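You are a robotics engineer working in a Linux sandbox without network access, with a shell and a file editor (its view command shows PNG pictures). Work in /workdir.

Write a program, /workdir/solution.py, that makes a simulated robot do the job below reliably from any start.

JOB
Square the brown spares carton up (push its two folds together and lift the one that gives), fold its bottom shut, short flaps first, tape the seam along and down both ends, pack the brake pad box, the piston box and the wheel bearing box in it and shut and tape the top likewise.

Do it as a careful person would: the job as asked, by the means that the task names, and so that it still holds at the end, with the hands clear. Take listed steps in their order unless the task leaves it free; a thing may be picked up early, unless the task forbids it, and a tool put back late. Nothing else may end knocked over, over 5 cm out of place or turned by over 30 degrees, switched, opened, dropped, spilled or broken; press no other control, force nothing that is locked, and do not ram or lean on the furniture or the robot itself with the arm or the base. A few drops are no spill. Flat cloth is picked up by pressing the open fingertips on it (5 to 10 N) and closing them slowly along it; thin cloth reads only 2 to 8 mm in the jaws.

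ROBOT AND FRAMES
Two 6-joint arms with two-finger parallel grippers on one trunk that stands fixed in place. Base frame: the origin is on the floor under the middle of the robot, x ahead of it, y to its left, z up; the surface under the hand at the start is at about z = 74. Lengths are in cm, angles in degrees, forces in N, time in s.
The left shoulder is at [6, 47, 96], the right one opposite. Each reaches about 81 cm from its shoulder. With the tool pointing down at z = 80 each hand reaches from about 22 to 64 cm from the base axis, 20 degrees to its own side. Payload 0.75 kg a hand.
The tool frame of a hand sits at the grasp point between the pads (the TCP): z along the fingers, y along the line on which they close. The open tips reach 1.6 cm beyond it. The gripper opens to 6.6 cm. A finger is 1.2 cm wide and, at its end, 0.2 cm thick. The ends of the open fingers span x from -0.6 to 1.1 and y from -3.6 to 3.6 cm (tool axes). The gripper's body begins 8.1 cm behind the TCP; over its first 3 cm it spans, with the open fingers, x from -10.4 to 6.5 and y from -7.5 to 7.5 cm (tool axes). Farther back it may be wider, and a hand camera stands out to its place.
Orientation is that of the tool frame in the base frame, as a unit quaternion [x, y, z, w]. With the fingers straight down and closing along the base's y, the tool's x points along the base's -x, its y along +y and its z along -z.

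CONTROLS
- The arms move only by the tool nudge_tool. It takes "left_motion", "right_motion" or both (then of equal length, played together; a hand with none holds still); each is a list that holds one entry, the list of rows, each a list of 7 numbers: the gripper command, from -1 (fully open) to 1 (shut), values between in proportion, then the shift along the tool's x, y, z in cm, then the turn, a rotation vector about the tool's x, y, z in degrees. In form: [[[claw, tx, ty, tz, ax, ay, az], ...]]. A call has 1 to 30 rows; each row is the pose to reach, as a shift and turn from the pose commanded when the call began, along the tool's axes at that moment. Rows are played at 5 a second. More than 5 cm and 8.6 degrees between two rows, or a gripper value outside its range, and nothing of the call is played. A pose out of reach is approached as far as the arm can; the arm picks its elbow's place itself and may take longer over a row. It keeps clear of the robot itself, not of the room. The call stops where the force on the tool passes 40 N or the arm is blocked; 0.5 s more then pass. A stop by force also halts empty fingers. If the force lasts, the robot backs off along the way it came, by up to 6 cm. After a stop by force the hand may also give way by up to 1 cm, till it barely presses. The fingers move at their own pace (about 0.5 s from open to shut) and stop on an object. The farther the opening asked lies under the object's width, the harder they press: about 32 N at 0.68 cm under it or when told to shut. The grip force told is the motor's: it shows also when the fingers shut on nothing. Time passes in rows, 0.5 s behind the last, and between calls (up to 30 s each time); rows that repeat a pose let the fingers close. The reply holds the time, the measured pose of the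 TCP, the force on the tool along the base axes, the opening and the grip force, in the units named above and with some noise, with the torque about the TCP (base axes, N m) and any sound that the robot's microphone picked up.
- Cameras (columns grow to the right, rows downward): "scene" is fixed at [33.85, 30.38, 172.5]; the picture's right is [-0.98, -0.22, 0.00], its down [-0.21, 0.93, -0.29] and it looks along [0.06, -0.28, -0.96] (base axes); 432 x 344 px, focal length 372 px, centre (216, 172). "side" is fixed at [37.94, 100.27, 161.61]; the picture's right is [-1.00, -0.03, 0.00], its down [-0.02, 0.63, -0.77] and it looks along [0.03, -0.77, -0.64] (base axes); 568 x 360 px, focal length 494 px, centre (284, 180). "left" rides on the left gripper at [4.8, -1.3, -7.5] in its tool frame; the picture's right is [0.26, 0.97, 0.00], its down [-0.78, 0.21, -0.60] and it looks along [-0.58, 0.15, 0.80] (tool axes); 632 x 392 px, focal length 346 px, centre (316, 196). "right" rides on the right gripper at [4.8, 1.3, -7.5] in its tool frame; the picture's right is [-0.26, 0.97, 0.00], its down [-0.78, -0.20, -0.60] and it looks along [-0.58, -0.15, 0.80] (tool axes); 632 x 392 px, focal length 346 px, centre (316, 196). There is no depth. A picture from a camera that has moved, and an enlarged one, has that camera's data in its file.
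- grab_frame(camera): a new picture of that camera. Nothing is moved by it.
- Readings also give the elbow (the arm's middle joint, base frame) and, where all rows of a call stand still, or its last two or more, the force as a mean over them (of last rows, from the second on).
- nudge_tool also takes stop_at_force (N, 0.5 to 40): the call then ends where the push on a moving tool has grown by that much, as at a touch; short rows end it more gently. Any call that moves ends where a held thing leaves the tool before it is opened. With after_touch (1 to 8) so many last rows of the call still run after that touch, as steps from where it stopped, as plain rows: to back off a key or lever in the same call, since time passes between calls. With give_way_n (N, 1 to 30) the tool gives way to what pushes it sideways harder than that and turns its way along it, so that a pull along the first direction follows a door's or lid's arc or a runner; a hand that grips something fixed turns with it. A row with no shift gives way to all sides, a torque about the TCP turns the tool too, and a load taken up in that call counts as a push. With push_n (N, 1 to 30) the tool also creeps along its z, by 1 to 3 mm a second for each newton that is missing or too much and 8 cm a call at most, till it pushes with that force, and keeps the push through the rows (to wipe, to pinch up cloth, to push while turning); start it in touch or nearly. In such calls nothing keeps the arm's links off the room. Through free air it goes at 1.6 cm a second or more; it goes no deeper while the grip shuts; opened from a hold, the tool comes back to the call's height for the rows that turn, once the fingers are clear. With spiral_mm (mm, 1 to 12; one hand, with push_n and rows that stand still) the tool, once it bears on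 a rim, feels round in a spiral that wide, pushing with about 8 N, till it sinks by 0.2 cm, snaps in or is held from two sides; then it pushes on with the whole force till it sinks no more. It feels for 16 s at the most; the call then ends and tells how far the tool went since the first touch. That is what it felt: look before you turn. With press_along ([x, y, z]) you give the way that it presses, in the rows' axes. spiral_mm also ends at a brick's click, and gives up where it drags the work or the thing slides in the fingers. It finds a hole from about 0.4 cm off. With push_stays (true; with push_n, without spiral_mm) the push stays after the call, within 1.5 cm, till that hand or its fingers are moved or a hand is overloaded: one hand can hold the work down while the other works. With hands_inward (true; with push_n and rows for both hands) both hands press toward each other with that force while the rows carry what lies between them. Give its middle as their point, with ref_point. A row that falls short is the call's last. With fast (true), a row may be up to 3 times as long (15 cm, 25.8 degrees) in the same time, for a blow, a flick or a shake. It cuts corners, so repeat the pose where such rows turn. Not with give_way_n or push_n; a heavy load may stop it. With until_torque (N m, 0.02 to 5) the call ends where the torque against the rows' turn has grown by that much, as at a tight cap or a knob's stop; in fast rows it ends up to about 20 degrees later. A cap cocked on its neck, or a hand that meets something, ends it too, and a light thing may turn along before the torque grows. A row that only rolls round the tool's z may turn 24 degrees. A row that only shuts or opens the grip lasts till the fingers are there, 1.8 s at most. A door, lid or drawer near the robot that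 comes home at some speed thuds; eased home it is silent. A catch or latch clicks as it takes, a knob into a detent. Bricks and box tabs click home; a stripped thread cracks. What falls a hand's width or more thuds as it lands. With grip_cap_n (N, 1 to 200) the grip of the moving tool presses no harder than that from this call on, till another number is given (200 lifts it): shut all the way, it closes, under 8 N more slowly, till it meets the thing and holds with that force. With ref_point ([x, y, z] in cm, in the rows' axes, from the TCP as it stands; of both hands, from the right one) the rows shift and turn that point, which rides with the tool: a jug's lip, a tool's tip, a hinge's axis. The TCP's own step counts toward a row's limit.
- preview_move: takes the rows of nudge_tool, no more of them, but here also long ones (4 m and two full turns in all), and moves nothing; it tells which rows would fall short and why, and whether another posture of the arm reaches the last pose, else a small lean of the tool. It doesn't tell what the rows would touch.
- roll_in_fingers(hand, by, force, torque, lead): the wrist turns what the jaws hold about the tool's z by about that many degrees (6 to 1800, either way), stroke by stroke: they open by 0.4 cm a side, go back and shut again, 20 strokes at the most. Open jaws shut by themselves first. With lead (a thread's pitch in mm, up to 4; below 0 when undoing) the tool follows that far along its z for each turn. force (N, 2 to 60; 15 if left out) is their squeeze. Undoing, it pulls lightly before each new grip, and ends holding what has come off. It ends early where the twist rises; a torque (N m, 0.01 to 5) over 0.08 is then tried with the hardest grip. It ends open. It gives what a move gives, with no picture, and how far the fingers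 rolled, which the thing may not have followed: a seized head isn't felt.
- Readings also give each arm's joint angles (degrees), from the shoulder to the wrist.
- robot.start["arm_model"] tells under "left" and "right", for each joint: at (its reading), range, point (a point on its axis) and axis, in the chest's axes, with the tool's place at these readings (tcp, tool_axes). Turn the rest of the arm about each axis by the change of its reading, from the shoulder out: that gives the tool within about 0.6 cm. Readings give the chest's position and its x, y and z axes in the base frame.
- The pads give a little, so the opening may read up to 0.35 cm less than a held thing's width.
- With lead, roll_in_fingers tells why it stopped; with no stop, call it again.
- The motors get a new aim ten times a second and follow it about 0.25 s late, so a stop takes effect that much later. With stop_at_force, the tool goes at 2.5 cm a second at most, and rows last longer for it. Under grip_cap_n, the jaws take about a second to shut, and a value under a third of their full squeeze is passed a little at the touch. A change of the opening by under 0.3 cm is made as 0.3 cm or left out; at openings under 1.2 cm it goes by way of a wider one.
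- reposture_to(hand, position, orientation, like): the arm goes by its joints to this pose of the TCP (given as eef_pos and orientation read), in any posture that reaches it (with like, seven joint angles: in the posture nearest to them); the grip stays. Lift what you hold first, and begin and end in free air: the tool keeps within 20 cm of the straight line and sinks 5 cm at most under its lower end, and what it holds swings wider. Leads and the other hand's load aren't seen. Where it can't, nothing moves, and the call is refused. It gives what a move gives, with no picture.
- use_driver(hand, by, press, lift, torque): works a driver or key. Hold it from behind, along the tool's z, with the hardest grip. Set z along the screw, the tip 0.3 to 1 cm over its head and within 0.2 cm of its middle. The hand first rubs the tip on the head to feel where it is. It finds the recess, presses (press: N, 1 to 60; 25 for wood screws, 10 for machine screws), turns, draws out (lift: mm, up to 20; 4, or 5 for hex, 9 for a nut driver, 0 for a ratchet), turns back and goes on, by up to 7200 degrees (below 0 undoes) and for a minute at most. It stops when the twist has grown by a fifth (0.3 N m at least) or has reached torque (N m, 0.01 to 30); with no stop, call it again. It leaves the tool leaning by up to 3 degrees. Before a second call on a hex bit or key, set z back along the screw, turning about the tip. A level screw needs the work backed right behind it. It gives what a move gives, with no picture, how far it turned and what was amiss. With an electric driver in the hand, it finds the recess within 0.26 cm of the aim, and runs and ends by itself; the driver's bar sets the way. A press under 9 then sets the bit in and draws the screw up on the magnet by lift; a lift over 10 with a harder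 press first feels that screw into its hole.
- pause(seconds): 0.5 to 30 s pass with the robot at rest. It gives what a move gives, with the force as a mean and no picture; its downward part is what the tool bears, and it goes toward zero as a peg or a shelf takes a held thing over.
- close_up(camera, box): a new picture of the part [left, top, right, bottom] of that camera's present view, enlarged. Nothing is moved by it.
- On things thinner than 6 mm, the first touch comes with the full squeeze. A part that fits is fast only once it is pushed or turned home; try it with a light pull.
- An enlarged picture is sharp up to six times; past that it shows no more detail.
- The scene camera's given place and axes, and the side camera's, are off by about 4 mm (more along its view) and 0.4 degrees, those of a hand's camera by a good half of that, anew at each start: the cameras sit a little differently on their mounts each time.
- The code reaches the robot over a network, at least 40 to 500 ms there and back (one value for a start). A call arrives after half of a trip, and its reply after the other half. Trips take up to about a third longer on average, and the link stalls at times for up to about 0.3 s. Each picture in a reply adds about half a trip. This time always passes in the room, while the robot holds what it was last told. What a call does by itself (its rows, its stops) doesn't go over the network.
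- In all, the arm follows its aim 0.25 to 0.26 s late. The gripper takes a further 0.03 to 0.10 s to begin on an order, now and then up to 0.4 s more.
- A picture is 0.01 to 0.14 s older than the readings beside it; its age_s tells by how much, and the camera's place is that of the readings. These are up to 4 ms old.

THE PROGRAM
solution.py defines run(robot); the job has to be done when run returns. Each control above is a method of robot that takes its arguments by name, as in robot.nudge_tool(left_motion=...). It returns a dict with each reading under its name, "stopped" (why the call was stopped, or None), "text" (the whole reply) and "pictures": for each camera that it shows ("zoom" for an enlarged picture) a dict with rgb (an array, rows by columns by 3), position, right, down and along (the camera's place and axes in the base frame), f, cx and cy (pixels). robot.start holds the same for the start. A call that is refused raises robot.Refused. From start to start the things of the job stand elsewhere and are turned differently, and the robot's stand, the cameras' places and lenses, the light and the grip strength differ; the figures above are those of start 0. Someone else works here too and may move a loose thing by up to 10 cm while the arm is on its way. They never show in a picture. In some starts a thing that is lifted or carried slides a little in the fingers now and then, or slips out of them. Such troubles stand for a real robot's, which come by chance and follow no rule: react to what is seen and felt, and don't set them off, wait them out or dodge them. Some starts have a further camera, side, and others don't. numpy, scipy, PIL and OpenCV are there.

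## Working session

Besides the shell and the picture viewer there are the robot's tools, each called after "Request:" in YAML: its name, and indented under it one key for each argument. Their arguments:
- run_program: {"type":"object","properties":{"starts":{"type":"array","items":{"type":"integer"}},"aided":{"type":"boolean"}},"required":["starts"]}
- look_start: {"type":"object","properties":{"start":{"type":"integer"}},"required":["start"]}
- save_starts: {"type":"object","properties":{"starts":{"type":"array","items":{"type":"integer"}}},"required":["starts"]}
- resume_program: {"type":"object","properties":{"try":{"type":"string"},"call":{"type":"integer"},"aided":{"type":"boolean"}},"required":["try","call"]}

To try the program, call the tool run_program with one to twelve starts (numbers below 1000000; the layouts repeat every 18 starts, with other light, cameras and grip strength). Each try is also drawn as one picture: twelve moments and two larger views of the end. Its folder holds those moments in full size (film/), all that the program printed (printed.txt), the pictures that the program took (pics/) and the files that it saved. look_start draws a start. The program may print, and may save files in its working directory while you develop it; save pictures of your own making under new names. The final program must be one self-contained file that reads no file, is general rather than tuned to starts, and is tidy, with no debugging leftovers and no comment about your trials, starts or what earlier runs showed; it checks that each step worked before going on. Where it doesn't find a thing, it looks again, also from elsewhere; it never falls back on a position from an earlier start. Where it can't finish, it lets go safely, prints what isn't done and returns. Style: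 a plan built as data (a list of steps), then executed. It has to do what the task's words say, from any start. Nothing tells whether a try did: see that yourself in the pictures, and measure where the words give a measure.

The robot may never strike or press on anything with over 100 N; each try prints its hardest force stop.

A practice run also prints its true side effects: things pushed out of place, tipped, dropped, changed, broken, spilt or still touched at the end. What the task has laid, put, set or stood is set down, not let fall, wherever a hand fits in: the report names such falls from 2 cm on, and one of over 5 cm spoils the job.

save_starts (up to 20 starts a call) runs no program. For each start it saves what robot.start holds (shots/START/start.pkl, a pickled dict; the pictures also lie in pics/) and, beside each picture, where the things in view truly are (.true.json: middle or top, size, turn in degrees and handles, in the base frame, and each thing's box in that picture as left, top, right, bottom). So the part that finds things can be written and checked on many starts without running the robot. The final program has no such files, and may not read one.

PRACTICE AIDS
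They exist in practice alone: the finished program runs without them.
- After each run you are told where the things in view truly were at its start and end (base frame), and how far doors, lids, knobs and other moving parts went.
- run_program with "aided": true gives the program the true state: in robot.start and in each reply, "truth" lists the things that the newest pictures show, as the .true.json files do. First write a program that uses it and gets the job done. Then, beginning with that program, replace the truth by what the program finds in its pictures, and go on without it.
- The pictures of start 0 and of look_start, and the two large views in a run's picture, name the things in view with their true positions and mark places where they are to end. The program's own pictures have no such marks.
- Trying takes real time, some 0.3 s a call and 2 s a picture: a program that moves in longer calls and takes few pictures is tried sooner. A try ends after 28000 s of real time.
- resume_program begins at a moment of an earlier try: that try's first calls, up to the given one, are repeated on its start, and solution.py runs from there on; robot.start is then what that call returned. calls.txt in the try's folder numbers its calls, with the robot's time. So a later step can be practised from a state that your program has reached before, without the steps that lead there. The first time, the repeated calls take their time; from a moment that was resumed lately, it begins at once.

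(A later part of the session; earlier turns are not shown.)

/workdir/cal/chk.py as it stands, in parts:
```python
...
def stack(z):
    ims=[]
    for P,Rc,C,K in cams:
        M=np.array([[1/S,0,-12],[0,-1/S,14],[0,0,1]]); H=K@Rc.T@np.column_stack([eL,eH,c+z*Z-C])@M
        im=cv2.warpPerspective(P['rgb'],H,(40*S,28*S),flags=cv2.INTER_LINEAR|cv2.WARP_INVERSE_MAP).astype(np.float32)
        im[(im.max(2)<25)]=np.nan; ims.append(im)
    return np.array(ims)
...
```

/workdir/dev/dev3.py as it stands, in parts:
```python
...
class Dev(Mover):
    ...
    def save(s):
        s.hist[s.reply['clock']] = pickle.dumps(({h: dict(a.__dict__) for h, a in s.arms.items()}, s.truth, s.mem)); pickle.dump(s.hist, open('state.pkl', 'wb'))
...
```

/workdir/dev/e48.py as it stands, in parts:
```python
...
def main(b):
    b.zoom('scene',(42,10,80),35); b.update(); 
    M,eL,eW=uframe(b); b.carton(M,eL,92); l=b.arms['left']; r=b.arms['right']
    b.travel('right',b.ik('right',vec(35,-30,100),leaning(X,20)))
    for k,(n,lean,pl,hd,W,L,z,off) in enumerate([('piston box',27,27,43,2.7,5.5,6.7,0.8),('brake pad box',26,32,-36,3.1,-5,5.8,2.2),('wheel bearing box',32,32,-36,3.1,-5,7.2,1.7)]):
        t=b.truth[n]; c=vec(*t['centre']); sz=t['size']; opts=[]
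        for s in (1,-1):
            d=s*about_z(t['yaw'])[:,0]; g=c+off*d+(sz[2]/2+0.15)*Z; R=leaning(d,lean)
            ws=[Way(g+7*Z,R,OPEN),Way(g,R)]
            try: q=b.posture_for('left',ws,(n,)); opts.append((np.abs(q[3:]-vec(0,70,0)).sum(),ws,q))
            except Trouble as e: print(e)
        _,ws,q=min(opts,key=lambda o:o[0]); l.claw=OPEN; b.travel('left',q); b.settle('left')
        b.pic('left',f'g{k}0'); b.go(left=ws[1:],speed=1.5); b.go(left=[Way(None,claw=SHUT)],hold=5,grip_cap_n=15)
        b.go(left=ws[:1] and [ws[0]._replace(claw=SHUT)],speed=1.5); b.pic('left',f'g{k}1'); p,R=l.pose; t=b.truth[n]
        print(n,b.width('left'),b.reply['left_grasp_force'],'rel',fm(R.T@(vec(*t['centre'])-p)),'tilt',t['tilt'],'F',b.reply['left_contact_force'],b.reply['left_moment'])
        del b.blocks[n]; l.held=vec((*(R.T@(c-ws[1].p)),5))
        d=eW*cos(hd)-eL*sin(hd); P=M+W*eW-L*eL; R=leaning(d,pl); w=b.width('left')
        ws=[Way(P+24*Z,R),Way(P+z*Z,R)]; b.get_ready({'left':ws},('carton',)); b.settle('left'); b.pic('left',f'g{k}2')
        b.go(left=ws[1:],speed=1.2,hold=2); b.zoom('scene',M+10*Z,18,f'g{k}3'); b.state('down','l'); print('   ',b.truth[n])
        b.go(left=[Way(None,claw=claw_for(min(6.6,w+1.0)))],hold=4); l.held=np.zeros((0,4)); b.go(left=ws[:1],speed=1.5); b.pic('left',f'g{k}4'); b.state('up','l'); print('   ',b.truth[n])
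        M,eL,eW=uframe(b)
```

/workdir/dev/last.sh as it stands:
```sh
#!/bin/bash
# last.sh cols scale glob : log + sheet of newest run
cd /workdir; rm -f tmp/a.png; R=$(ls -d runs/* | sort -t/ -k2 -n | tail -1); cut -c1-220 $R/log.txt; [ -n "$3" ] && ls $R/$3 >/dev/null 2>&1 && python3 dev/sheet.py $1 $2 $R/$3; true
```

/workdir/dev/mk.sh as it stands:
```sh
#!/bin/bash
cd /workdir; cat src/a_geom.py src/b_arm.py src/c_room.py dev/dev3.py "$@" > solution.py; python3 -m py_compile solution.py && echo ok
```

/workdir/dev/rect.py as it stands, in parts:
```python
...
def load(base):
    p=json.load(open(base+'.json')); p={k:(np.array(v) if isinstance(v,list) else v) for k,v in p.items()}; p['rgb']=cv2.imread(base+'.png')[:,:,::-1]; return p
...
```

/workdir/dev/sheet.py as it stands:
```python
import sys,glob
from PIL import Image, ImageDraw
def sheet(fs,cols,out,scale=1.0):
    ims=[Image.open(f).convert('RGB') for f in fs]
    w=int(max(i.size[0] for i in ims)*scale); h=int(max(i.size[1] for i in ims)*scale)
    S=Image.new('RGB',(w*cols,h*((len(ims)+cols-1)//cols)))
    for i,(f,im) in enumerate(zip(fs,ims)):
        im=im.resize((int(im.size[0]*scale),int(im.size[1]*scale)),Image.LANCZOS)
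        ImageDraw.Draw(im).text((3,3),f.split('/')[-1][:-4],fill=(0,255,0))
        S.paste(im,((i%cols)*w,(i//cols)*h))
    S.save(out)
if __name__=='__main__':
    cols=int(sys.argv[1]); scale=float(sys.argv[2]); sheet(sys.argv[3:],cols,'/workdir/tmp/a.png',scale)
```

Request:
resume_program:
  try: "073_start0"
  call: 210
  aided: true

```text
start 0: the program ran to its end; ended at 443 s after 8 calls; force stops 0; side effects: spare piston is still touched; picture: runs/075_start0/film.png
truly, at the start (base frame, cm): brown spares carton middle [44.7, -6.8, 74.2], turned -95.0 degrees; brake pad box middle [35.7, 30.8, 75.5], turned -66.0 degrees; brown spares carton inside top [40.2, -6.5, 81.8], turned -95.0 degrees; piston box middle [56.8, 17.9, 76.6], turned -100.0 degrees; wheel bearing box middle [49.8, 30.1, 75.4], turned -20.0 degrees; brown spares carton left bottom flap middle [36.5, -3.1, 74.8], turned to 0.0 degrees (shut 90.0, open 0.0); brown spares carton front bottom flap middle [35.8, -6.1, 74.2], turned to 0.0 degrees (shut 90.0, open 0.0); brown spares carton left wall middle [44.9, -3.8, 74.8], turned to 2.0 degrees (shut 90.0, open 0.0); brown spares carton back bottom flap middle [34.5, -21.0, 75.1], turned to 0.0 degrees (shut 90.0, open 0.0); brown spares carton back wall middle [43.3, -21.8, 75.1], turned to 178.0 degrees (shut 90.0, open 0.0); brown spares carton left top flap middle [53.4, -4.6, 74.8], turned to 0.0 degrees (shut 90.0, open 0.0); brown spares carton front top flap middle [53.5, -7.6, 74.2], turned to 0.0 degrees (shut 90.0, open 0.0); brown spares carton back top flap middle [52.2, -22.6, 75.1], turned to 0.0 degrees (shut 90.0, open 0.0); leaflet middle [71.5, -12.5, 87.3], turned -109.0 degrees
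truly, at the end (base frame, cm): brown spares carton middle [47.9, 0.9, 79.2], turned -91.0 degrees; brake pad box middle [35.7, 30.8, 75.5], turned -66.0 degrees; brown spares carton inside top [40.1, 1.0, 74.9], turned -91.0 degrees; piston box middle [56.7, 17.9, 83.7], turned -101.0 degrees; wheel bearing box middle [49.8, 30.1, 75.4], turned -20.0 degrees; brown spares carton left top flap middle [40.5, 11.6, 87.8], turned to 1.3 degrees (shut 90.0, open 0.0); brown spares carton front top flap middle [48.1, 0.9, 88.1], turned to -1.2 degrees (shut 90.0, open 0.0); brown spares carton left wall middle [40.4, 11.7, 79.4], turned to 90.0 degrees (shut 90.0, open 0.0); brown spares carton left bottom flap middle [40.2, 7.9, 74.7], turned to 89.7 degrees (shut 90.0, open 0.0); brown spares carton front bottom flap middle [44.0, 0.9, 74.2], turned to 89.7 degrees (shut 90.0, open 0.0); brown spares carton right top flap middle [40.2, -9.6, 87.8], turned to 1.0 degrees (shut 90.0, open 0.0); brown spares carton back bottom flap middle [36.3, 1.1, 74.3], turned to 89.1 degrees (shut 90.0, open 0.0); brown spares carton back top flap middle [32.7, 1.1, 88.4], turned to 1.3 degrees (shut 90.0, open 0.0); brown spares carton right wall middle [40.0, -9.7, 79.4], turned to 90.0 degrees (shut 90.0, open 0.0); brown spares carton back wall middle [32.5, 1.1, 79.5], turned to 90.0 degrees (shut 90.0, open 0.0); red tape gun middle [44.9, -43.4, 76.9], turned -1.0 degrees
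truly, parts that move: brown spares carton left bottom flap turns from 90 (shut) to 0 (open) degrees: 0 at the start, 0 to 89.7 on the way, 89.7 at the end; brown spares carton front bottom flap turns from 90 (shut) to 0 (open) degrees: 0 at the start, 0 to 89.7 on the way, 89.7 at the end; brown spares carton left wall turns from 90 (shut) to 0 (open) degrees: 2 at the start, 2 to 90 on the way, 90 at the end; brown spares carton back bottom flap turns from 90 (shut) to 0 (open) degrees: 0 at the start, 0 to 89.1 on the way, 89.1 at the end; brown spares carton back wall turns from 90 (shut) to 0 (open) degrees: 178 at the start, 90 to 178 on the way, 90 at the end; brown spares carton left top flap turns from 90 (shut) to 0 (open) degrees: 0 at the start, 0 to 1.3 on the way, 1.3 at the end; brown spares carton front top flap turns from 90 (shut) to 0 (open) degrees: 0 at the start, -1.2 to 0 on the way, -1.2 at the end; brown spares carton back top flap turns from 90 (shut) to 0 (open) degrees: 0 at the start, 0 to 1.3 on the way, 1.3 at the end
```

```bash
cd /workdir && dev/last.sh 5 0.45 'g[0-9]*.png'
```

```text
resumed 422.3 422.3
the left arm has no room at [57. 19. 86.]
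piston box 5.26 14.5 rel (2.0 -0.1 1.9) tilt 1 F [4.4, -2.7, -4.4] [-0.08, -0.08, 0.09]
TROUBLE the left arm has no room at [43.  6. 98.] , line 652, 
```

View /workdir/tmp/a.png

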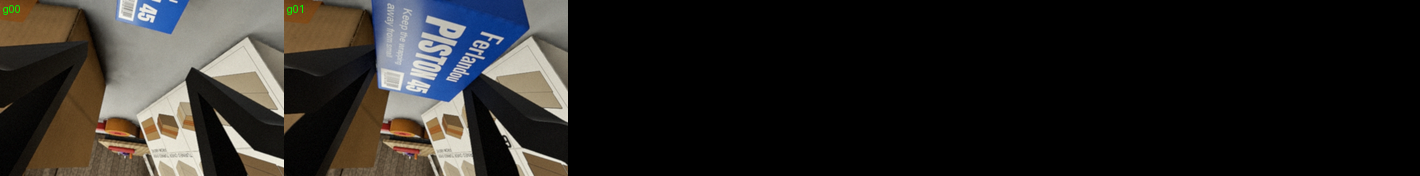

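```bash
cd /workdir && sed -i "s/l.held=vec((\*(R.T@(c-ws\[1\].p)),5))/l.held=vec(*[(*(ws[1].R.T@(c+u*about_z(t['yaw'])[:,0]-ws[1].p)),2.4) for u in (-2.5,0,2.5)])/" dev/e48.py && dev/mk.sh dev/gun.py dev/stand.py dev/e48.py
```

```text
ok
```

Request:
resume_program:
  try: "073_start0"
  call: 210
  aided: true

```text
start 0: the program ran to its end; ended at 534 s after 52 calls; force stops 0; side effects: none; picture: runs/076_start0/film.png
truly, at the start (base frame, cm): brown spares carton middle [44.7, -6.8, 74.2], turned -95.0 degrees; brake pad box middle [35.7, 30.8, 75.5], turned -66.0 degrees; brown spares carton inside top [40.2, -6.5, 81.8], turned -95.0 degrees; piston box middle [56.8, 17.9, 76.6], turned -100.0 degrees; wheel bearing box middle [49.8, 30.1, 75.4], turned -20.0 degrees; brown spares carton left bottom flap middle [36.5, -3.1, 74.8], turned to 0.0 degrees (shut 90.0, open 0.0); brown spares carton front bottom flap middle [35.8, -6.1, 74.2], turned to 0.0 degrees (shut 90.0, open 0.0); brown spares carton left wall middle [44.9, -3.8, 74.8], turned to 2.0 degrees (shut 90.0, open 0.0); brown spares carton back bottom flap middle [34.5, -21.0, 75.1], turned to 0.0 degrees (shut 90.0, open 0.0); brown spares carton back wall middle [43.3, -21.8, 75.1], turned to 178.0 degrees (shut 90.0, open 0.0); brown spares carton left top flap middle [53.4, -4.6, 74.8], turned to 0.0 degrees (shut 90.0, open 0.0); brown spares carton front top flap middle [53.5, -7.6, 74.2], turned to 0.0 degrees (shut 90.0, open 0.0); brown spares carton back top flap middle [52.2, -22.6, 75.1], turned to 0.0 degrees (shut 90.0, open 0.0); leaflet middle [71.5, -12.5, 87.3], turned -109.0 degrees
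truly, at the end (base frame, cm): brown spares carton middle [47.9, 0.9, 79.2], turned -91.0 degrees; brake pad box middle [41.2, -3.1, 76.3], turned 143.0 degrees; brown spares carton inside top [40.2, 1.0, 74.9], turned -91.0 degrees; piston box middle [41.9, 5.9, 77.4], turned 41.0 degrees; wheel bearing box middle [41.8, -2.6, 79.2], turned -39.0 degrees; brown spares carton front top flap middle [48.1, 0.9, 88.1], turned to -1.1 degrees (shut 90.0, open 0.0); brown spares carton right top flap middle [40.2, -9.6, 87.8], turned to 1.0 degrees (shut 90.0, open 0.0); brown spares carton back top flap middle [32.7, 1.1, 88.3], turned to 1.2 degrees (shut 90.0, open 0.0); brown spares carton left top flap middle [40.5, 11.6, 87.8], turned to 1.3 degrees (shut 90.0, open 0.0); brown spares carton right wall middle [40.0, -9.7, 79.4], turned to 90.0 degrees (shut 90.0, open 0.0); brown spares carton back wall middle [32.5, 1.1, 79.5], turned to 90.0 degrees (shut 90.0, open 0.0); brown spares carton right bottom flap middle [40.0, -5.8, 74.7], turned to 89.6 degrees (shut 90.0, open 0.0); brown spares carton left wall middle [40.4, 11.7, 79.4], turned to 90.0 degrees (shut 90.0, open 0.0); brown spares carton front bottom flap middle [44.0, 0.9, 74.2], turned to 89.7 degrees (shut 90.0, open 0.0); brown spares carton back bottom flap middle [36.3, 1.1, 74.3], turned to 89.1 degrees (shut 90.0, open 0.0); brown spares carton left bottom flap middle [40.2, 7.9, 74.7], turned to 89.7 degrees (shut 90.0, open 0.0)
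truly, parts that move: brown spares carton left bottom flap turns from 90 (shut) to 0 (open) degrees: 0 at the start, 0 to 89.7 on the way, 89.7 at the end; brown spares carton front bottom flap turns from 90 (shut) to 0 (open) degrees: 0 at the start, 0 to 89.7 on the way, 89.7 at the end; brown spares carton left wall turns from 90 (shut) to 0 (open) degrees: 2 at the start, 2 to 90 on the way, 90 at the end; brown spares carton back bottom flap turns from 90 (shut) to 0 (open) degrees: 0 at the start, 0 to 89.1 on the way, 89.1 at the end; brown spares carton back wall turns from 90 (shut) to 0 (open) degrees: 178 at the start, 90 to 178 on the way, 90 at the end; brown spares carton left top flap turns from 90 (shut) to 0 (open) degrees: 0 at the start, 0 to 1.3 on the way, 1.3 at the end; brown spares carton front top flap turns from 90 (shut) to 0 (open) degrees: 0 at the start, -1.2 to 0 on the way, -1.1 at the end; brown spares carton back top flap turns from 90 (shut) to 0 (open) degrees: 0 at the start, 0 to 1.3 on the way, 1.2 at the end
```

```bash
cd /workdir && dev/last.sh 5 0.45 'g[0-9]*.png'
```

```text
resumed 422.3 422.3
the left arm has no room at [57. 19. 86.]
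piston box 5.26 14.5 rel (1.9 -0.1 1.8) tilt 0 F [1.2, -1.4, -4.9] [-0.08, -0.07, 0.09]
[460.2] down C(47.9 0.9 79.2) y-91 t89 W(90.0) b(90 90 90 89) t(1 1 -1 1) |l(42.8 6.6 80.5) e(-0.2 0.1 -0.2) F(0 0 1)
    {'name': 'piston box', 'centre': [41.9, 5.9, 78.0], 'size': [7.5, 5.4, 5.2], 'yaw': 41.0, 'tilt': 0, 'foot_top_z': [75.4, 80.6]}
[466.5] up C(47.9 0.9 79.2) y-91 t89 W(90.0) b(90 90 90 89) t(1 1 -1 1) |l(42.9 6.5 98.0) e(-0.1 -0.0 -0.0) F(-5 7 -2)
    {'name': 'piston box', 'centre': [41.9, 5.9, 77.4], 'size': [7.5, 5.4, 5.2], 'yaw': 41.0, 'tilt': 1, 'foot_top_z': [74.7, 80.1]}
brake pad box 4.91 14.9 rel (2.8 -0.0 0.2) tilt 0 F [0.1, 0.5, -4.8] [-0.01, -0.09, -0.04]
[494.2] down C(47.9 0.9 79.2) y-91 t89 W(90.0) b(90 90 90 89) t(1 1 -1 1) |l(43.1 -4.3 79.6) e(-0.1 -0.3 -0.2) F(0 1 1)
    {'name': 'brake pad box', 'centre': [41.1, -3.0, 78.0], 'size': [9.0, 5.0, 3.0], 'yaw': 143.0, 'tilt': 6, 'foot_top_z': [76.0, 80.0]}
[500.5] up C(47.9 0.9 79.2) y-91 t89 W(90.0) b(90 90 90 89) t(1 1 -1 1) |l(43.1 -4.4 98.2) e(-0.1 -0.4 0.2) F(1 -1 -2)
    {'name': 'brake pad box', 'centre': [41.2, -3.1, 76.3], 'size': [9.0, 5.0, 3.0], 'yaw': 143.0, 'tilt': 1, 'foot_top_z': [74.7, 77.9]}
the left arm has no room at [48. 31. 84.]
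wheel bearing box 4.56 15.2 rel (2.2 -0.0 0.2) tilt 0 F [1.0, -0.4, -4.1] [-0.04, -0.11, -0.01]
[526.4] down C(47.9 0.9 79.2) y-91 t89 W(90.0) b(90 90 90 89) t(1 1 -1 1) |l(43.4 -3.8 81.2) e(0.2 0.3 -0.0) F(0 0 0)
    {'name': 'wheel bearing box', 'centre': [41.8, -2.7, 79.9], 'size': [8.0, 4.6, 2.8], 'yaw': -39.0, 'tilt': 0, 'foot_top_z': [78.5, 81.3]}
[532.8] up C(47.9 0.9 79.2) y-91 t89 W(90.0) b(90 90 90 89) t(1 1 -1 1) |l(43.4 -3.8 98.4) e(0.2 0.3 0.4) F(1 -1 -2)
    {'name': 'wheel bearing box', 'centre': [41.8, -2.6, 79.2], 'size': [8.0, 4.6, 2.8], 'yaw': -39.0, 'tilt': 1, 'foot_top_z': [77.7, 80.6]}
```

View /workdir/tmp/a.png

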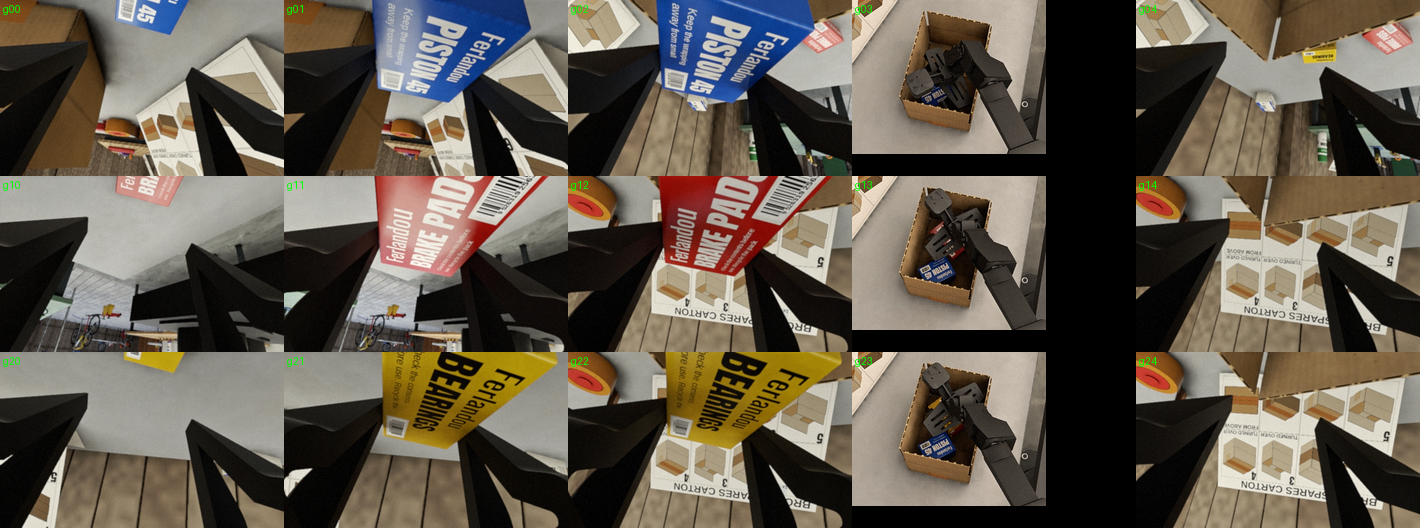

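```bash
cd /workdir; for f in e22 e23 e27 e29 e33 e39 e42 e43 e44; do echo "## $f"; cat dev/$f.py; done
```

```text
## e22
FROM='028_start0'
LEAD=vec(0,0,1.7); TRAIL=vec(1,0,1.7)
def trial(b,aA,aC,F,tag,hA=0):
    b.zoom('scene',(44,-12,75),25); c,eL,eH=b.cframe(); A=c-10.5*eL; C=c+25.5*eL; B=c+10.5*eL
    RA=leaning(eL,aA); RC=leaning(-eL,aC); zA=sin(aA)-0.25+hA; zC=sin(aC)-0.1
    b.go(left=[Way(A-1.5*eL+(zA+0.2)*Z,RA,SHUT,at=LEAD)],right=[Way(C+1.5*eL+(zC+0.2)*Z,RC,SHUT,at=LEAD)],speed=2)
    def both(f,dz=0,**k): b.go(left=[Way(A+zA*Z,RA,force=-f/8*Z+f*eL,at=LEAD)],right=[Way(C+(zC+dz)*Z-(15-math.sqrt(225-dz*dz))*eL,RC,force=-f*eL,at=LEAD)],**k)
    both(0,speed=0.4); b.state('contact','lr')
    for k in range(1,4): both(F*k/3,hold=1)
    b.state('push','lr')
    both(F,0.8,speed=0.2,hold=1); b.zoom('scene',c,25); b.state('lift1','lr')
    both(F,1.8,speed=0.25,hold=1); b.zoom('side',c+7*eL,16,tag); b.state('lift2','lr')
    if b.truth['C left wall']['now']>4: raise Trouble('opened')
    both(F,0,speed=0.4); both(F/2,hold=1); both(0)
    b.go(left=[Way(A-2*eL+Z,RA,at=LEAD)],right=[Way(C+2*eL+Z,RC,at=LEAD)],speed=1)
def main(b):
    b.jump('left',vec(44,8,86),leaning(-Y,20),flip=False); b.jump('right',vec(42,-36,86),leaning(Y,15),flip=False)
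    trial(b,22,15,10,'a0')
    trial(b,22,15,14,'a1')
    trial(b,22,15,17,'a2')
## e23
FROM='036_start0'
LEAD=vec(0,0,1.7); TRAIL=vec(1,0,1.7)
def main(b):
    b.zoom('scene',(44,-12,80),25); c,eL,eH=b.cframe(); A=c-10.5*eL; B=c+10.5*eL
    def ways(th,f):
        aA=np.interp(th,[20,90],[22,40]); aC=np.interp(th,[20,90,140],[15,30,40])
        return Way(A+(sin(aA)-0.25)*Z-0.3*sin(th)*eL,leaning(eL,aA),force=-1.5*Z+f*eL,at=LEAD),Way(B+15*(cos(th)*eL+sin(th)*Z)+0.1*eL+np.interp(th,[10,60,90],[-0.35,-0.35,0])*Z,leaning(-eL,aC),force=-f*eL,at=LEAD)
    def arc(ths,fs,**k):
        w=[ways(t,f) for t,f in zip(ths,fs)]; b.go(left=[x[0] for x in w],right=[x[1] for x in w],**k)
    def look(tag): b.zoom('side',c+8*Z,18,tag); b.state(tag,'lr')
    arc([12,16,22,30,40],[10,10,9,8,6],speed=0.8); look('a040')
    arc([50,60,70,80,88],[5,4,3,2,1],speed=1.5); look('a090')
    c,eL,eH=b.cframe(); B=c+10.5*eL
    b.go(left=[Way(A-8*eL+4*Z,None,at=LEAD),Way(A-18*eL+22*Z-5*eH,None,at=LEAD)],right=[ways(88,1)[1]])
    def top(th,v=3,up=0): return Way(B+15*(cos(th)*eL+sin(th)*Z)+(0.6+up)*Z,leaning(-eL,np.interp(th,[90,150],[30,40])),force=-v*Z,at=LEAD)
    for m in (140,165):
        b.go(right=[top(t) for t in np.linspace(95,m,6)],speed=1.5,hold=3); look(f'b{m}a')
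        b.go(right=[top(t) for t in np.linspace(m,90,6)],speed=1.5); b.state('','r')
        b.go(right=[top(90,0,2)],speed=1,hold=5); look(f'b{m}b'); w=b.truth['C left wall']['now']
        if abs(w-90)>20: break
        B=b.cframe()[0]+10.5*eL
        b.go(right=[top(w,0,2),top(w)],speed=1)
## e27
FROM='044_start0'
LEAD=vec(0,0,1.7); TRAIL=vec(1,0,1.7)
def main(b):
    b.zoom('scene',(44,-12,80),25); c,eL,eH=b.cframe(); A=c-10.5*eL; B=c+10.5*eL
    def look(tag): b.zoom('side',c+8*Z,18,tag); b.state(tag,'lr')
    L=b.arms['left'].point(LEAD); r=(B-L)@eL; print(r); Bh=L+r*eL; Bh[2]=74.35
    def low(d,f=1.5):
        u=cos(d)*eL-sin(d)*Z; return Way(Bh-r*u+0.1*Z,leaning(eL,54),force=f*u,at=LEAD)
    top=Way(B+15.15*Z,leaning(-eL,30),force=-7*Z,at=LEAD)
    b.go(left=[low(0)],right=[top])
    for m in (20,40):
        b.go(left=[low(d) for d in np.linspace(m-15,m,4)],speed=1); look(f'a{m}')
    b.go(left=[low(d,1) for d in np.linspace(35,0,8)],speed=1.5); look('b')
    b.go(left=[Way(L-4*eL+1*Z,None,at=LEAD)]); b.go(right=[Way(B+18*Z,None,at=LEAD)],speed=1,hold=3); look('c')
    b.take(b.robot.pause(seconds=20)); look('d')
## e29
FROM='047_start0'
LEAD=vec(0,0,1.7); TRAIL=vec(1,0,1.7)
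def main(b):
    b.zoom('scene',(44,-12,80),25); c,eL,eH=b.cframe(); w=b.truth['C left wall']['now']
    b.go(left=[Way(b.arms['left'].point(LEAD)+10*Z,None,at=LEAD)],right=[Way(b.arms['right'].point(LEAD)+8*Z,None,at=LEAD)])
    H,C,t=gunframe(b)
    b.jump('right',H+vec(18,-2,16),leaning(X,25)); b.pic('right','g0')
    M=c+7.7*Z+7.5*cos(w)*eL; print('M',M,eL)
    S={'left':1,'right':-1}
    def ways(M,eL,roll,gap,f,claw=0.0):
        o={}
        for h,s in S.items():
            R=turn(-eL,roll)@leaning(s*eL,86)
            o[h]=Way(M-s*(10.9+gap)*eL,R,claw,force=s*f*eL,at=TIP)
        return o
    def go(ws,**k): b.go(left=[w['left'] for w in ws],right=[w['right'] for w in ws],**k)
    def look(tag): b.zoom('side',M+5*Z,26,tag); b.state(tag,'lr')
    w0=ways(M+5*Z,eL,0,3,0)
    for h in S: print(h,[fm(q,0) for q in b.arms[h].postures(w0[h].p,w0[h].R)]); b.jump(h,w0[h].p,w0[h].R,at=TIP)
    go([ways(M,eL,0,2,0)]); go([ways(M,eL,0,0,0)],speed=0.7); go([ways(M,eL,0,0,6)],hold=2); look('a0')
    M1=vec(40,-6,74+12.55); e1=-Y
    go([ways(M+9*Z-3*X,eL,20,0,6)],speed=2); look('a1')
    go([ways(M1+4*Z,e1,90,0,6)],speed=2,spin=5); look('a2')
    go([ways(M1,e1,90,0,6)],speed=1); look('a3')
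    go([ways(M1,e1,90,0,0),ways(M1,e1,90,3,0)],speed=1,hold=2); look('a4'); b.zoom('scene',M1,25,'a5'); b.state()
    print(b.truth['C'])
## e33
FROM='049_start0'
def main(b):
    b.zoom('scene',(40,-6,88),25); M,eL,eW=sframe(b); print(M,eL,eW)
    def look(tag): b.zoom('scene',M+7*Z,16,tag); b.state(tag,'lr')
    for side in (-1,1):
        Q=lambda *a,**k: qways(M,eL,eW,*a,d=5.2,side=side,**k)
        if side==-1:
            both(b,[Q(0,0,3,r=5.5)]); both(b,[Q(0,r=5.5)],speed=1)
            both(b,[Q(t,15/r,r=r) for t,r in ((8,5.5),(20,5.5),(35,5.5),(50,5.2),(65,4.5),(80,3.7),(92,3),(100,2.5))],speed=0.8)
        else:
            both(b,[Q(90,0,3,r=-2)]); both(b,[Q(90,0,1.5,r=2.5),Q(100,6,r=2.5)],speed=0.8); look('b0')
        H=lambda **k: Q(100,6,r=2.5,**k); n='a' if side==-1 else 'b'; top=90 if side==-1 else 70
        both(b,[H(al=a) for a in (10,20,30,40,50,60,70)],spin=5); look(n+'1')
        both(b,[H(al=a) for a in (top-0.1,top)],spin=5); look(n+'2')
        both(b,[H(al=a,gap=g) for a,g in zip(np.linspace(top,top+3,5),np.linspace(6.2,4.4,5))]); look(n+'3')
        w=Q(100,0,al=top,r=2.5)
        both(b,[H(al=top,gap=5.5),H(al=top),{h:x._replace(p=x.p-9*x.R[:,2]) for h,x in w.items()}],speed=1); look(n+'4')
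        M,eL,eW=sframe(b)
## e39
FROM='057_start0'
def main(b):
    b.zoom('scene',(40,-6,88),25); M,eL,eW=sframe(b); print(M,eL,eW)
    def look(tag): b.zoom('scene',M+7*Z,16,tag); b.state(tag,'lr')
    glide2(b,pways(M+10*Z,eL,90,6,0)); both(b,[pways(M,eL,90,2,0)]); both(b,[pways(M,eL,90,0,0)],speed=0.7); both(b,[pways(M,eL,90,0,6)],hold=2)
    M1=vec(40,-13,86.55); e1=about_z(-8)@-Y
    both(b,[pways(M+1.5*Z,eL,90,0,6),pways(M1+1.5*Z,e1,90,0,6),pways(M1,e1,90,0,6)],speed=1.5)
    both(b,[pways(M1,e1,90,0,0),pways(M1,e1,90,3,0),pways(M1+10*Z,e1,90,6,0)],speed=1.5); M=M1; look('a0'); M,eL,eW=sframe(b); print(M,eL)
    def on(side,L,r,th,off=0):
        i=-side*eW; n=-i*cos(th)+Z*sin(th); a=i*sin(th)+Z*cos(th)
        return M-7.68*i+5.05*Z+L*eL+r*a+(0.25+off)*n,n
    RL=leaning(eL*sin(27)+eW*cos(27),53); sg=np.sign(RL[:,1]@eL); atL=vec(0.8,sg*3.4,1.7); RR=leaning(-eL,45)
    def lw(th,f=0,off=0): p,n=on(-1,3,np.interp(th,[30,90],[6.6,6.15]),th,off); return Way(p,RL,OPEN,force=-f*n,at=atL)
    def rw(th,f=0,off=0): p,n=on(1,7,5,th,off); return Way(p,RR,SHUT,force=-f*n,at=vec(0.8,0,1.7))
    b.go(left=[Way(b.arms['left'].point(TIP)+8*Z,None,at=TIP)],right=[Way(b.arms['right'].point(TIP)+5*Z,None,at=TIP)])
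    glide2(b,{'left':up(lw(30,0,1.5),8),'right':up(rw(28,0,2),5)})
    b.go(left=[lw(30,0,1),lw(33,0.5)],right=[rw(28,0,1.5),rw(30,0.5)],speed=1.5); look('a1')
    b.go(left=[lw(38,1)]*5,right=[rw(t,f) for t,f in ((40,1.5),(52,2.5),(65,3.5),(78,4),(90,5))],speed=0.8); look('a2')
    b.go(left=[lw(t,f) for t,f in ((50,2),(63,3),(77,4),(90,5))],right=[rw(90,5)],speed=0.8); look('a3')
    w=lw(90); at=vec(0.8,0,1.7); P=w.p+RL@(at-atL)
    b.go(left=[Way(P,RL,force=-11*Z,at=at)],right=[rw(90,0),rw(90,0,3),up(rw(90,0,3),8)._replace(claw=OPEN)],speed=1.5); look('a4')
    b.go(right=[Way(vec(35,-40,100),leaning(Y,30))]); a=b.arms['right']
    ik=lambda p,R: [q for q in a.postures(p,R) if abs(q[3])<100][0]
    b.glide('right',ik(vec(32,-55,99),leaning(X,30)),5); b.pic('right')
    H,C,t=gunframe(b); g=H+vec(0.3,0,0.2); R=leaning(X,52); b.ignore.add('red tape gun')
    b.glide('right',ik(g+5*Z,R))
    b.go(right=[Way(g,R,-0.5)],speed=1.5); b.go(right=[Way(g,R,SHUT)],hold=4); b.pic('right'); gunrel(b,'grip')
    for k,(dz,l) in enumerate([(8,45),(16,36),(23,34),(30,34)]):
        b.glide('right',ik(g+dz*Z+dz/6*X,leaning(X,l)),3)
    b.zoom('side',g+vec(8,0,15),20); gunrel(b,'up'); print(a.aim); b.pic('right','a5')
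## e42
FROM='065_start0'
def main(b):
    T=Tape(b); P,G,look,eL,eW=T.P,T.G,T.look,T.eL,T.eW
    b.zoom('side',(42,-58,95),20); gunmodel(b)
    l=b.arms['left']; p,R=l.pose_of(l.aim); sg=np.sign(R[:,1]@eL); atL=vec(0.8,sg*3.4,1.7); at=vec(0.8,0,1.7)
    R2=leaning(eL*sin(17)+eW*cos(17),55); tip=p+R@atL
    b.go(left=[Way(tip+R2@(at-atL),R2,force=-7*Z,at=at),Way(tip+R2@(at-atL),R2,force=-13*Z,at=at)],spin=2)
    T=Tape(b); P,G,look,eL,eW=T.P,T.G,T.look,T.eL,T.eW; b.state('','l')
    b.go(right=[G(vec(46,-45,86),20),G(vec(51,-25,92),35),G(vec(53,-10,95),42),G(vec(52,2,96),45),G(P(-15,3),40),G(P(-13.5,0),30),G(P(-12.8,-3.5,-0.6),18)])
    look('c0')
    for f in (1.5,3,4.5,6,8,10):
        b.go(right=[G(P(-11.85,-3.5,-0.6),18,f*eL)],speed=0.4,hold=3); look(f'c1_{f:04}')
    b.go(right=[G(P(-11.85,-2,-0.6),20,7*eL)],speed=0.4); look('c2')
    b.go(right=[G(P(-11.85,-0.7,-0.6),20,6*eL)],speed=0.4); look('c3')
## e43
FROM='068_start0'
def main(b):
    T=Tape(b); P,G,look,eL,eW=T.P,T.G,T.look,T.eL,T.eW; W=-0.5
    b.go(right=[G(P(-11.85,-0.7,W),26,7*eL)],speed=0.4); look('a0')
    b.go(right=[G(P(-11.85,0.2,W),26,4*eL),G(P(-11.6,1.1,W),26,3*eL)],speed=0.3); look('a1')
    b.go(right=[G(P(-9,1,W),24,2*eL-3*Z)],speed=0.3); look('a2')
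    b.go(right=[G(P(-9,1,W),22,2*eL-9*Z)],speed=0.3,hold=2); look('a3')
    l=b.arms['left']; p,R=l.pose_of(l.aim); at=vec(0.8,0,1.7); tip=p+R@at
    b.go(left=[Way(tip,R,at=at),Way(tip+1.2*Z,R,at=at)],speed=0.5); look('a4')
    b.go(left=[Way(tip+1.2*Z-6.5*eW,R,at=at),Way(tip-6.5*eW,R,force=-10*Z,at=at)],speed=1); look('a5')
    b.go(right=[G(P(-3,1,W),22,2*eL-9*Z)],speed=0.5); look('a6',-8)
    b.go(right=[G(P(4,1,W),25,2*eL-9*Z)],speed=0.5); look('a7',-6,10)
## e44
FROM='068_start0'
def main(b):
    T=Tape(b); P,G,look,eL,eW=T.P,T.G,T.look,T.eL,T.eW; W=-0.5
    b.go(right=[G(P(-11.85,-0.7,W),26,7*eL)],speed=0.4)
    b.go(right=[G(P(-11.85,0.2,W),26,4*eL),G(P(-11.6,1.1,W),26,3*eL)],speed=0.3)
    b.go(right=[G(P(-9,1,W),24,2*eL-2*Z)],speed=0.3); look('a0')
    l=b.arms['left']; p,R=l.pose_of(l.aim); at=vec(0.8,0,1.7); tip=p+R@at
    b.go(left=[Way(tip-0.7*eW,R,at=at),Way(tip+1.2*Z-1.5*eW,R,at=at)],speed=0.5); look('a1')
    b.go(left=[Way(tip+1.2*Z-6*eW+2*eL,R,at=at),Way(tip-6*eW+2*eL,R,force=-10*Z,at=at)],speed=1); look('a2')
    T=Tape(b); P,G,look,eL,eW=T.P,T.G,T.look,T.eL,T.eW
    b.go(right=[G(P(-7,1,W),24,2*eL-2*Z),G(P(-6,1,W),22,2*eL-8*Z)],speed=0.4); look('a3',-8)
    b.go(right=[G(P(0,1,W),22,2*eL-8*Z)],speed=0.5); look('a4',-6)
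    b.go(right=[G(P(7,1,W),25,2*eL-8*Z)],speed=0.5); look('a5',-3,10)
```

```bash
cd /workdir && cat dev/rect.py && cat > dev/tables.py <<'EOF'
import pickle, numpy as np, cv2
from PIL import Image, ImageDraw
k=1.55; xs=np.arange(110,10,-1/k); ys=np.arange(85,-95,-1/k)
P=np.stack(list(np.meshgrid(xs,ys,indexing='ij'))+[np.full((len(xs),len(ys)),74.)],-1)
W=Image.new('RGB',(5*(len(ys)+3),4*(len(xs)+3)))
for s in range(18):
    r=pickle.load(open(f'shots/{s}/start.pkl','rb')); out=np.zeros(P.shape,np.uint8); 
    for cam in sorted(('scene','side'),key=lambda c:-r['pictures'][c]['along'][2]):
        p=r['pictures'][cam]; d=P-p['position']; z=d@p['along']; u=p['cx']+p['f']*(d@p['right'])/z; v=p['cy']+p['f']*(d@p['down'])/z
        ok=(z>0)&(u>0)&(v>0)&(u<p['rgb'].shape[1]-1)&(v<p['rgb'].shape[0]-1)
        im=cv2.remap(p['rgb'],u.astype('f'),v.astype('f'),cv2.INTER_LINEAR); out[ok]=im[ok]
    im=Image.fromarray(out); D=ImageDraw.Draw(im); D.text((2,2),str(s),fill='lime')
    for y in (60,40): D.line([((85-y)*k,(110-60)*k),((85-y)*k,(110-30)*k)],fill='lime')
    D.line([(0,(110-30)*k),(30,(110-30)*k)],fill='red')
    W.paste(im,(s%5*(len(ys)+3),s//5*(len(xs)+3)))
W.save('tmp/a.png')
EOF
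python3 dev/tables.py
```

```text
import json, numpy as np, cv2
def load(base):
    p=json.load(open(base+'.json')); p={k:(np.array(v) if isinstance(v,list) else v) for k,v in p.items()}; p['rgb']=cv2.imread(base+'.png')[:,:,::-1]; return p
def proj(p,P):
    d=P-p['position']; z=d@p['along']; return p['cx']+p['f']*(d@p['right'])/z, p['cy']+p['f']*(d@p['down'])/z
def rect(p,o,a,b,na,nb,s):
    A,B=np.meshgrid(np.arange(int(na*s))/s,np.arange(int(nb*s))/s); u,v=proj(p,np.asarray(o)+A[...,None]*a+B[...,None]*b)
    return cv2.remap(np.ascontiguousarray(p['rgb']),u.astype('f')-.5,v.astype('f')-.5,cv2.INTER_CUBIC)
```

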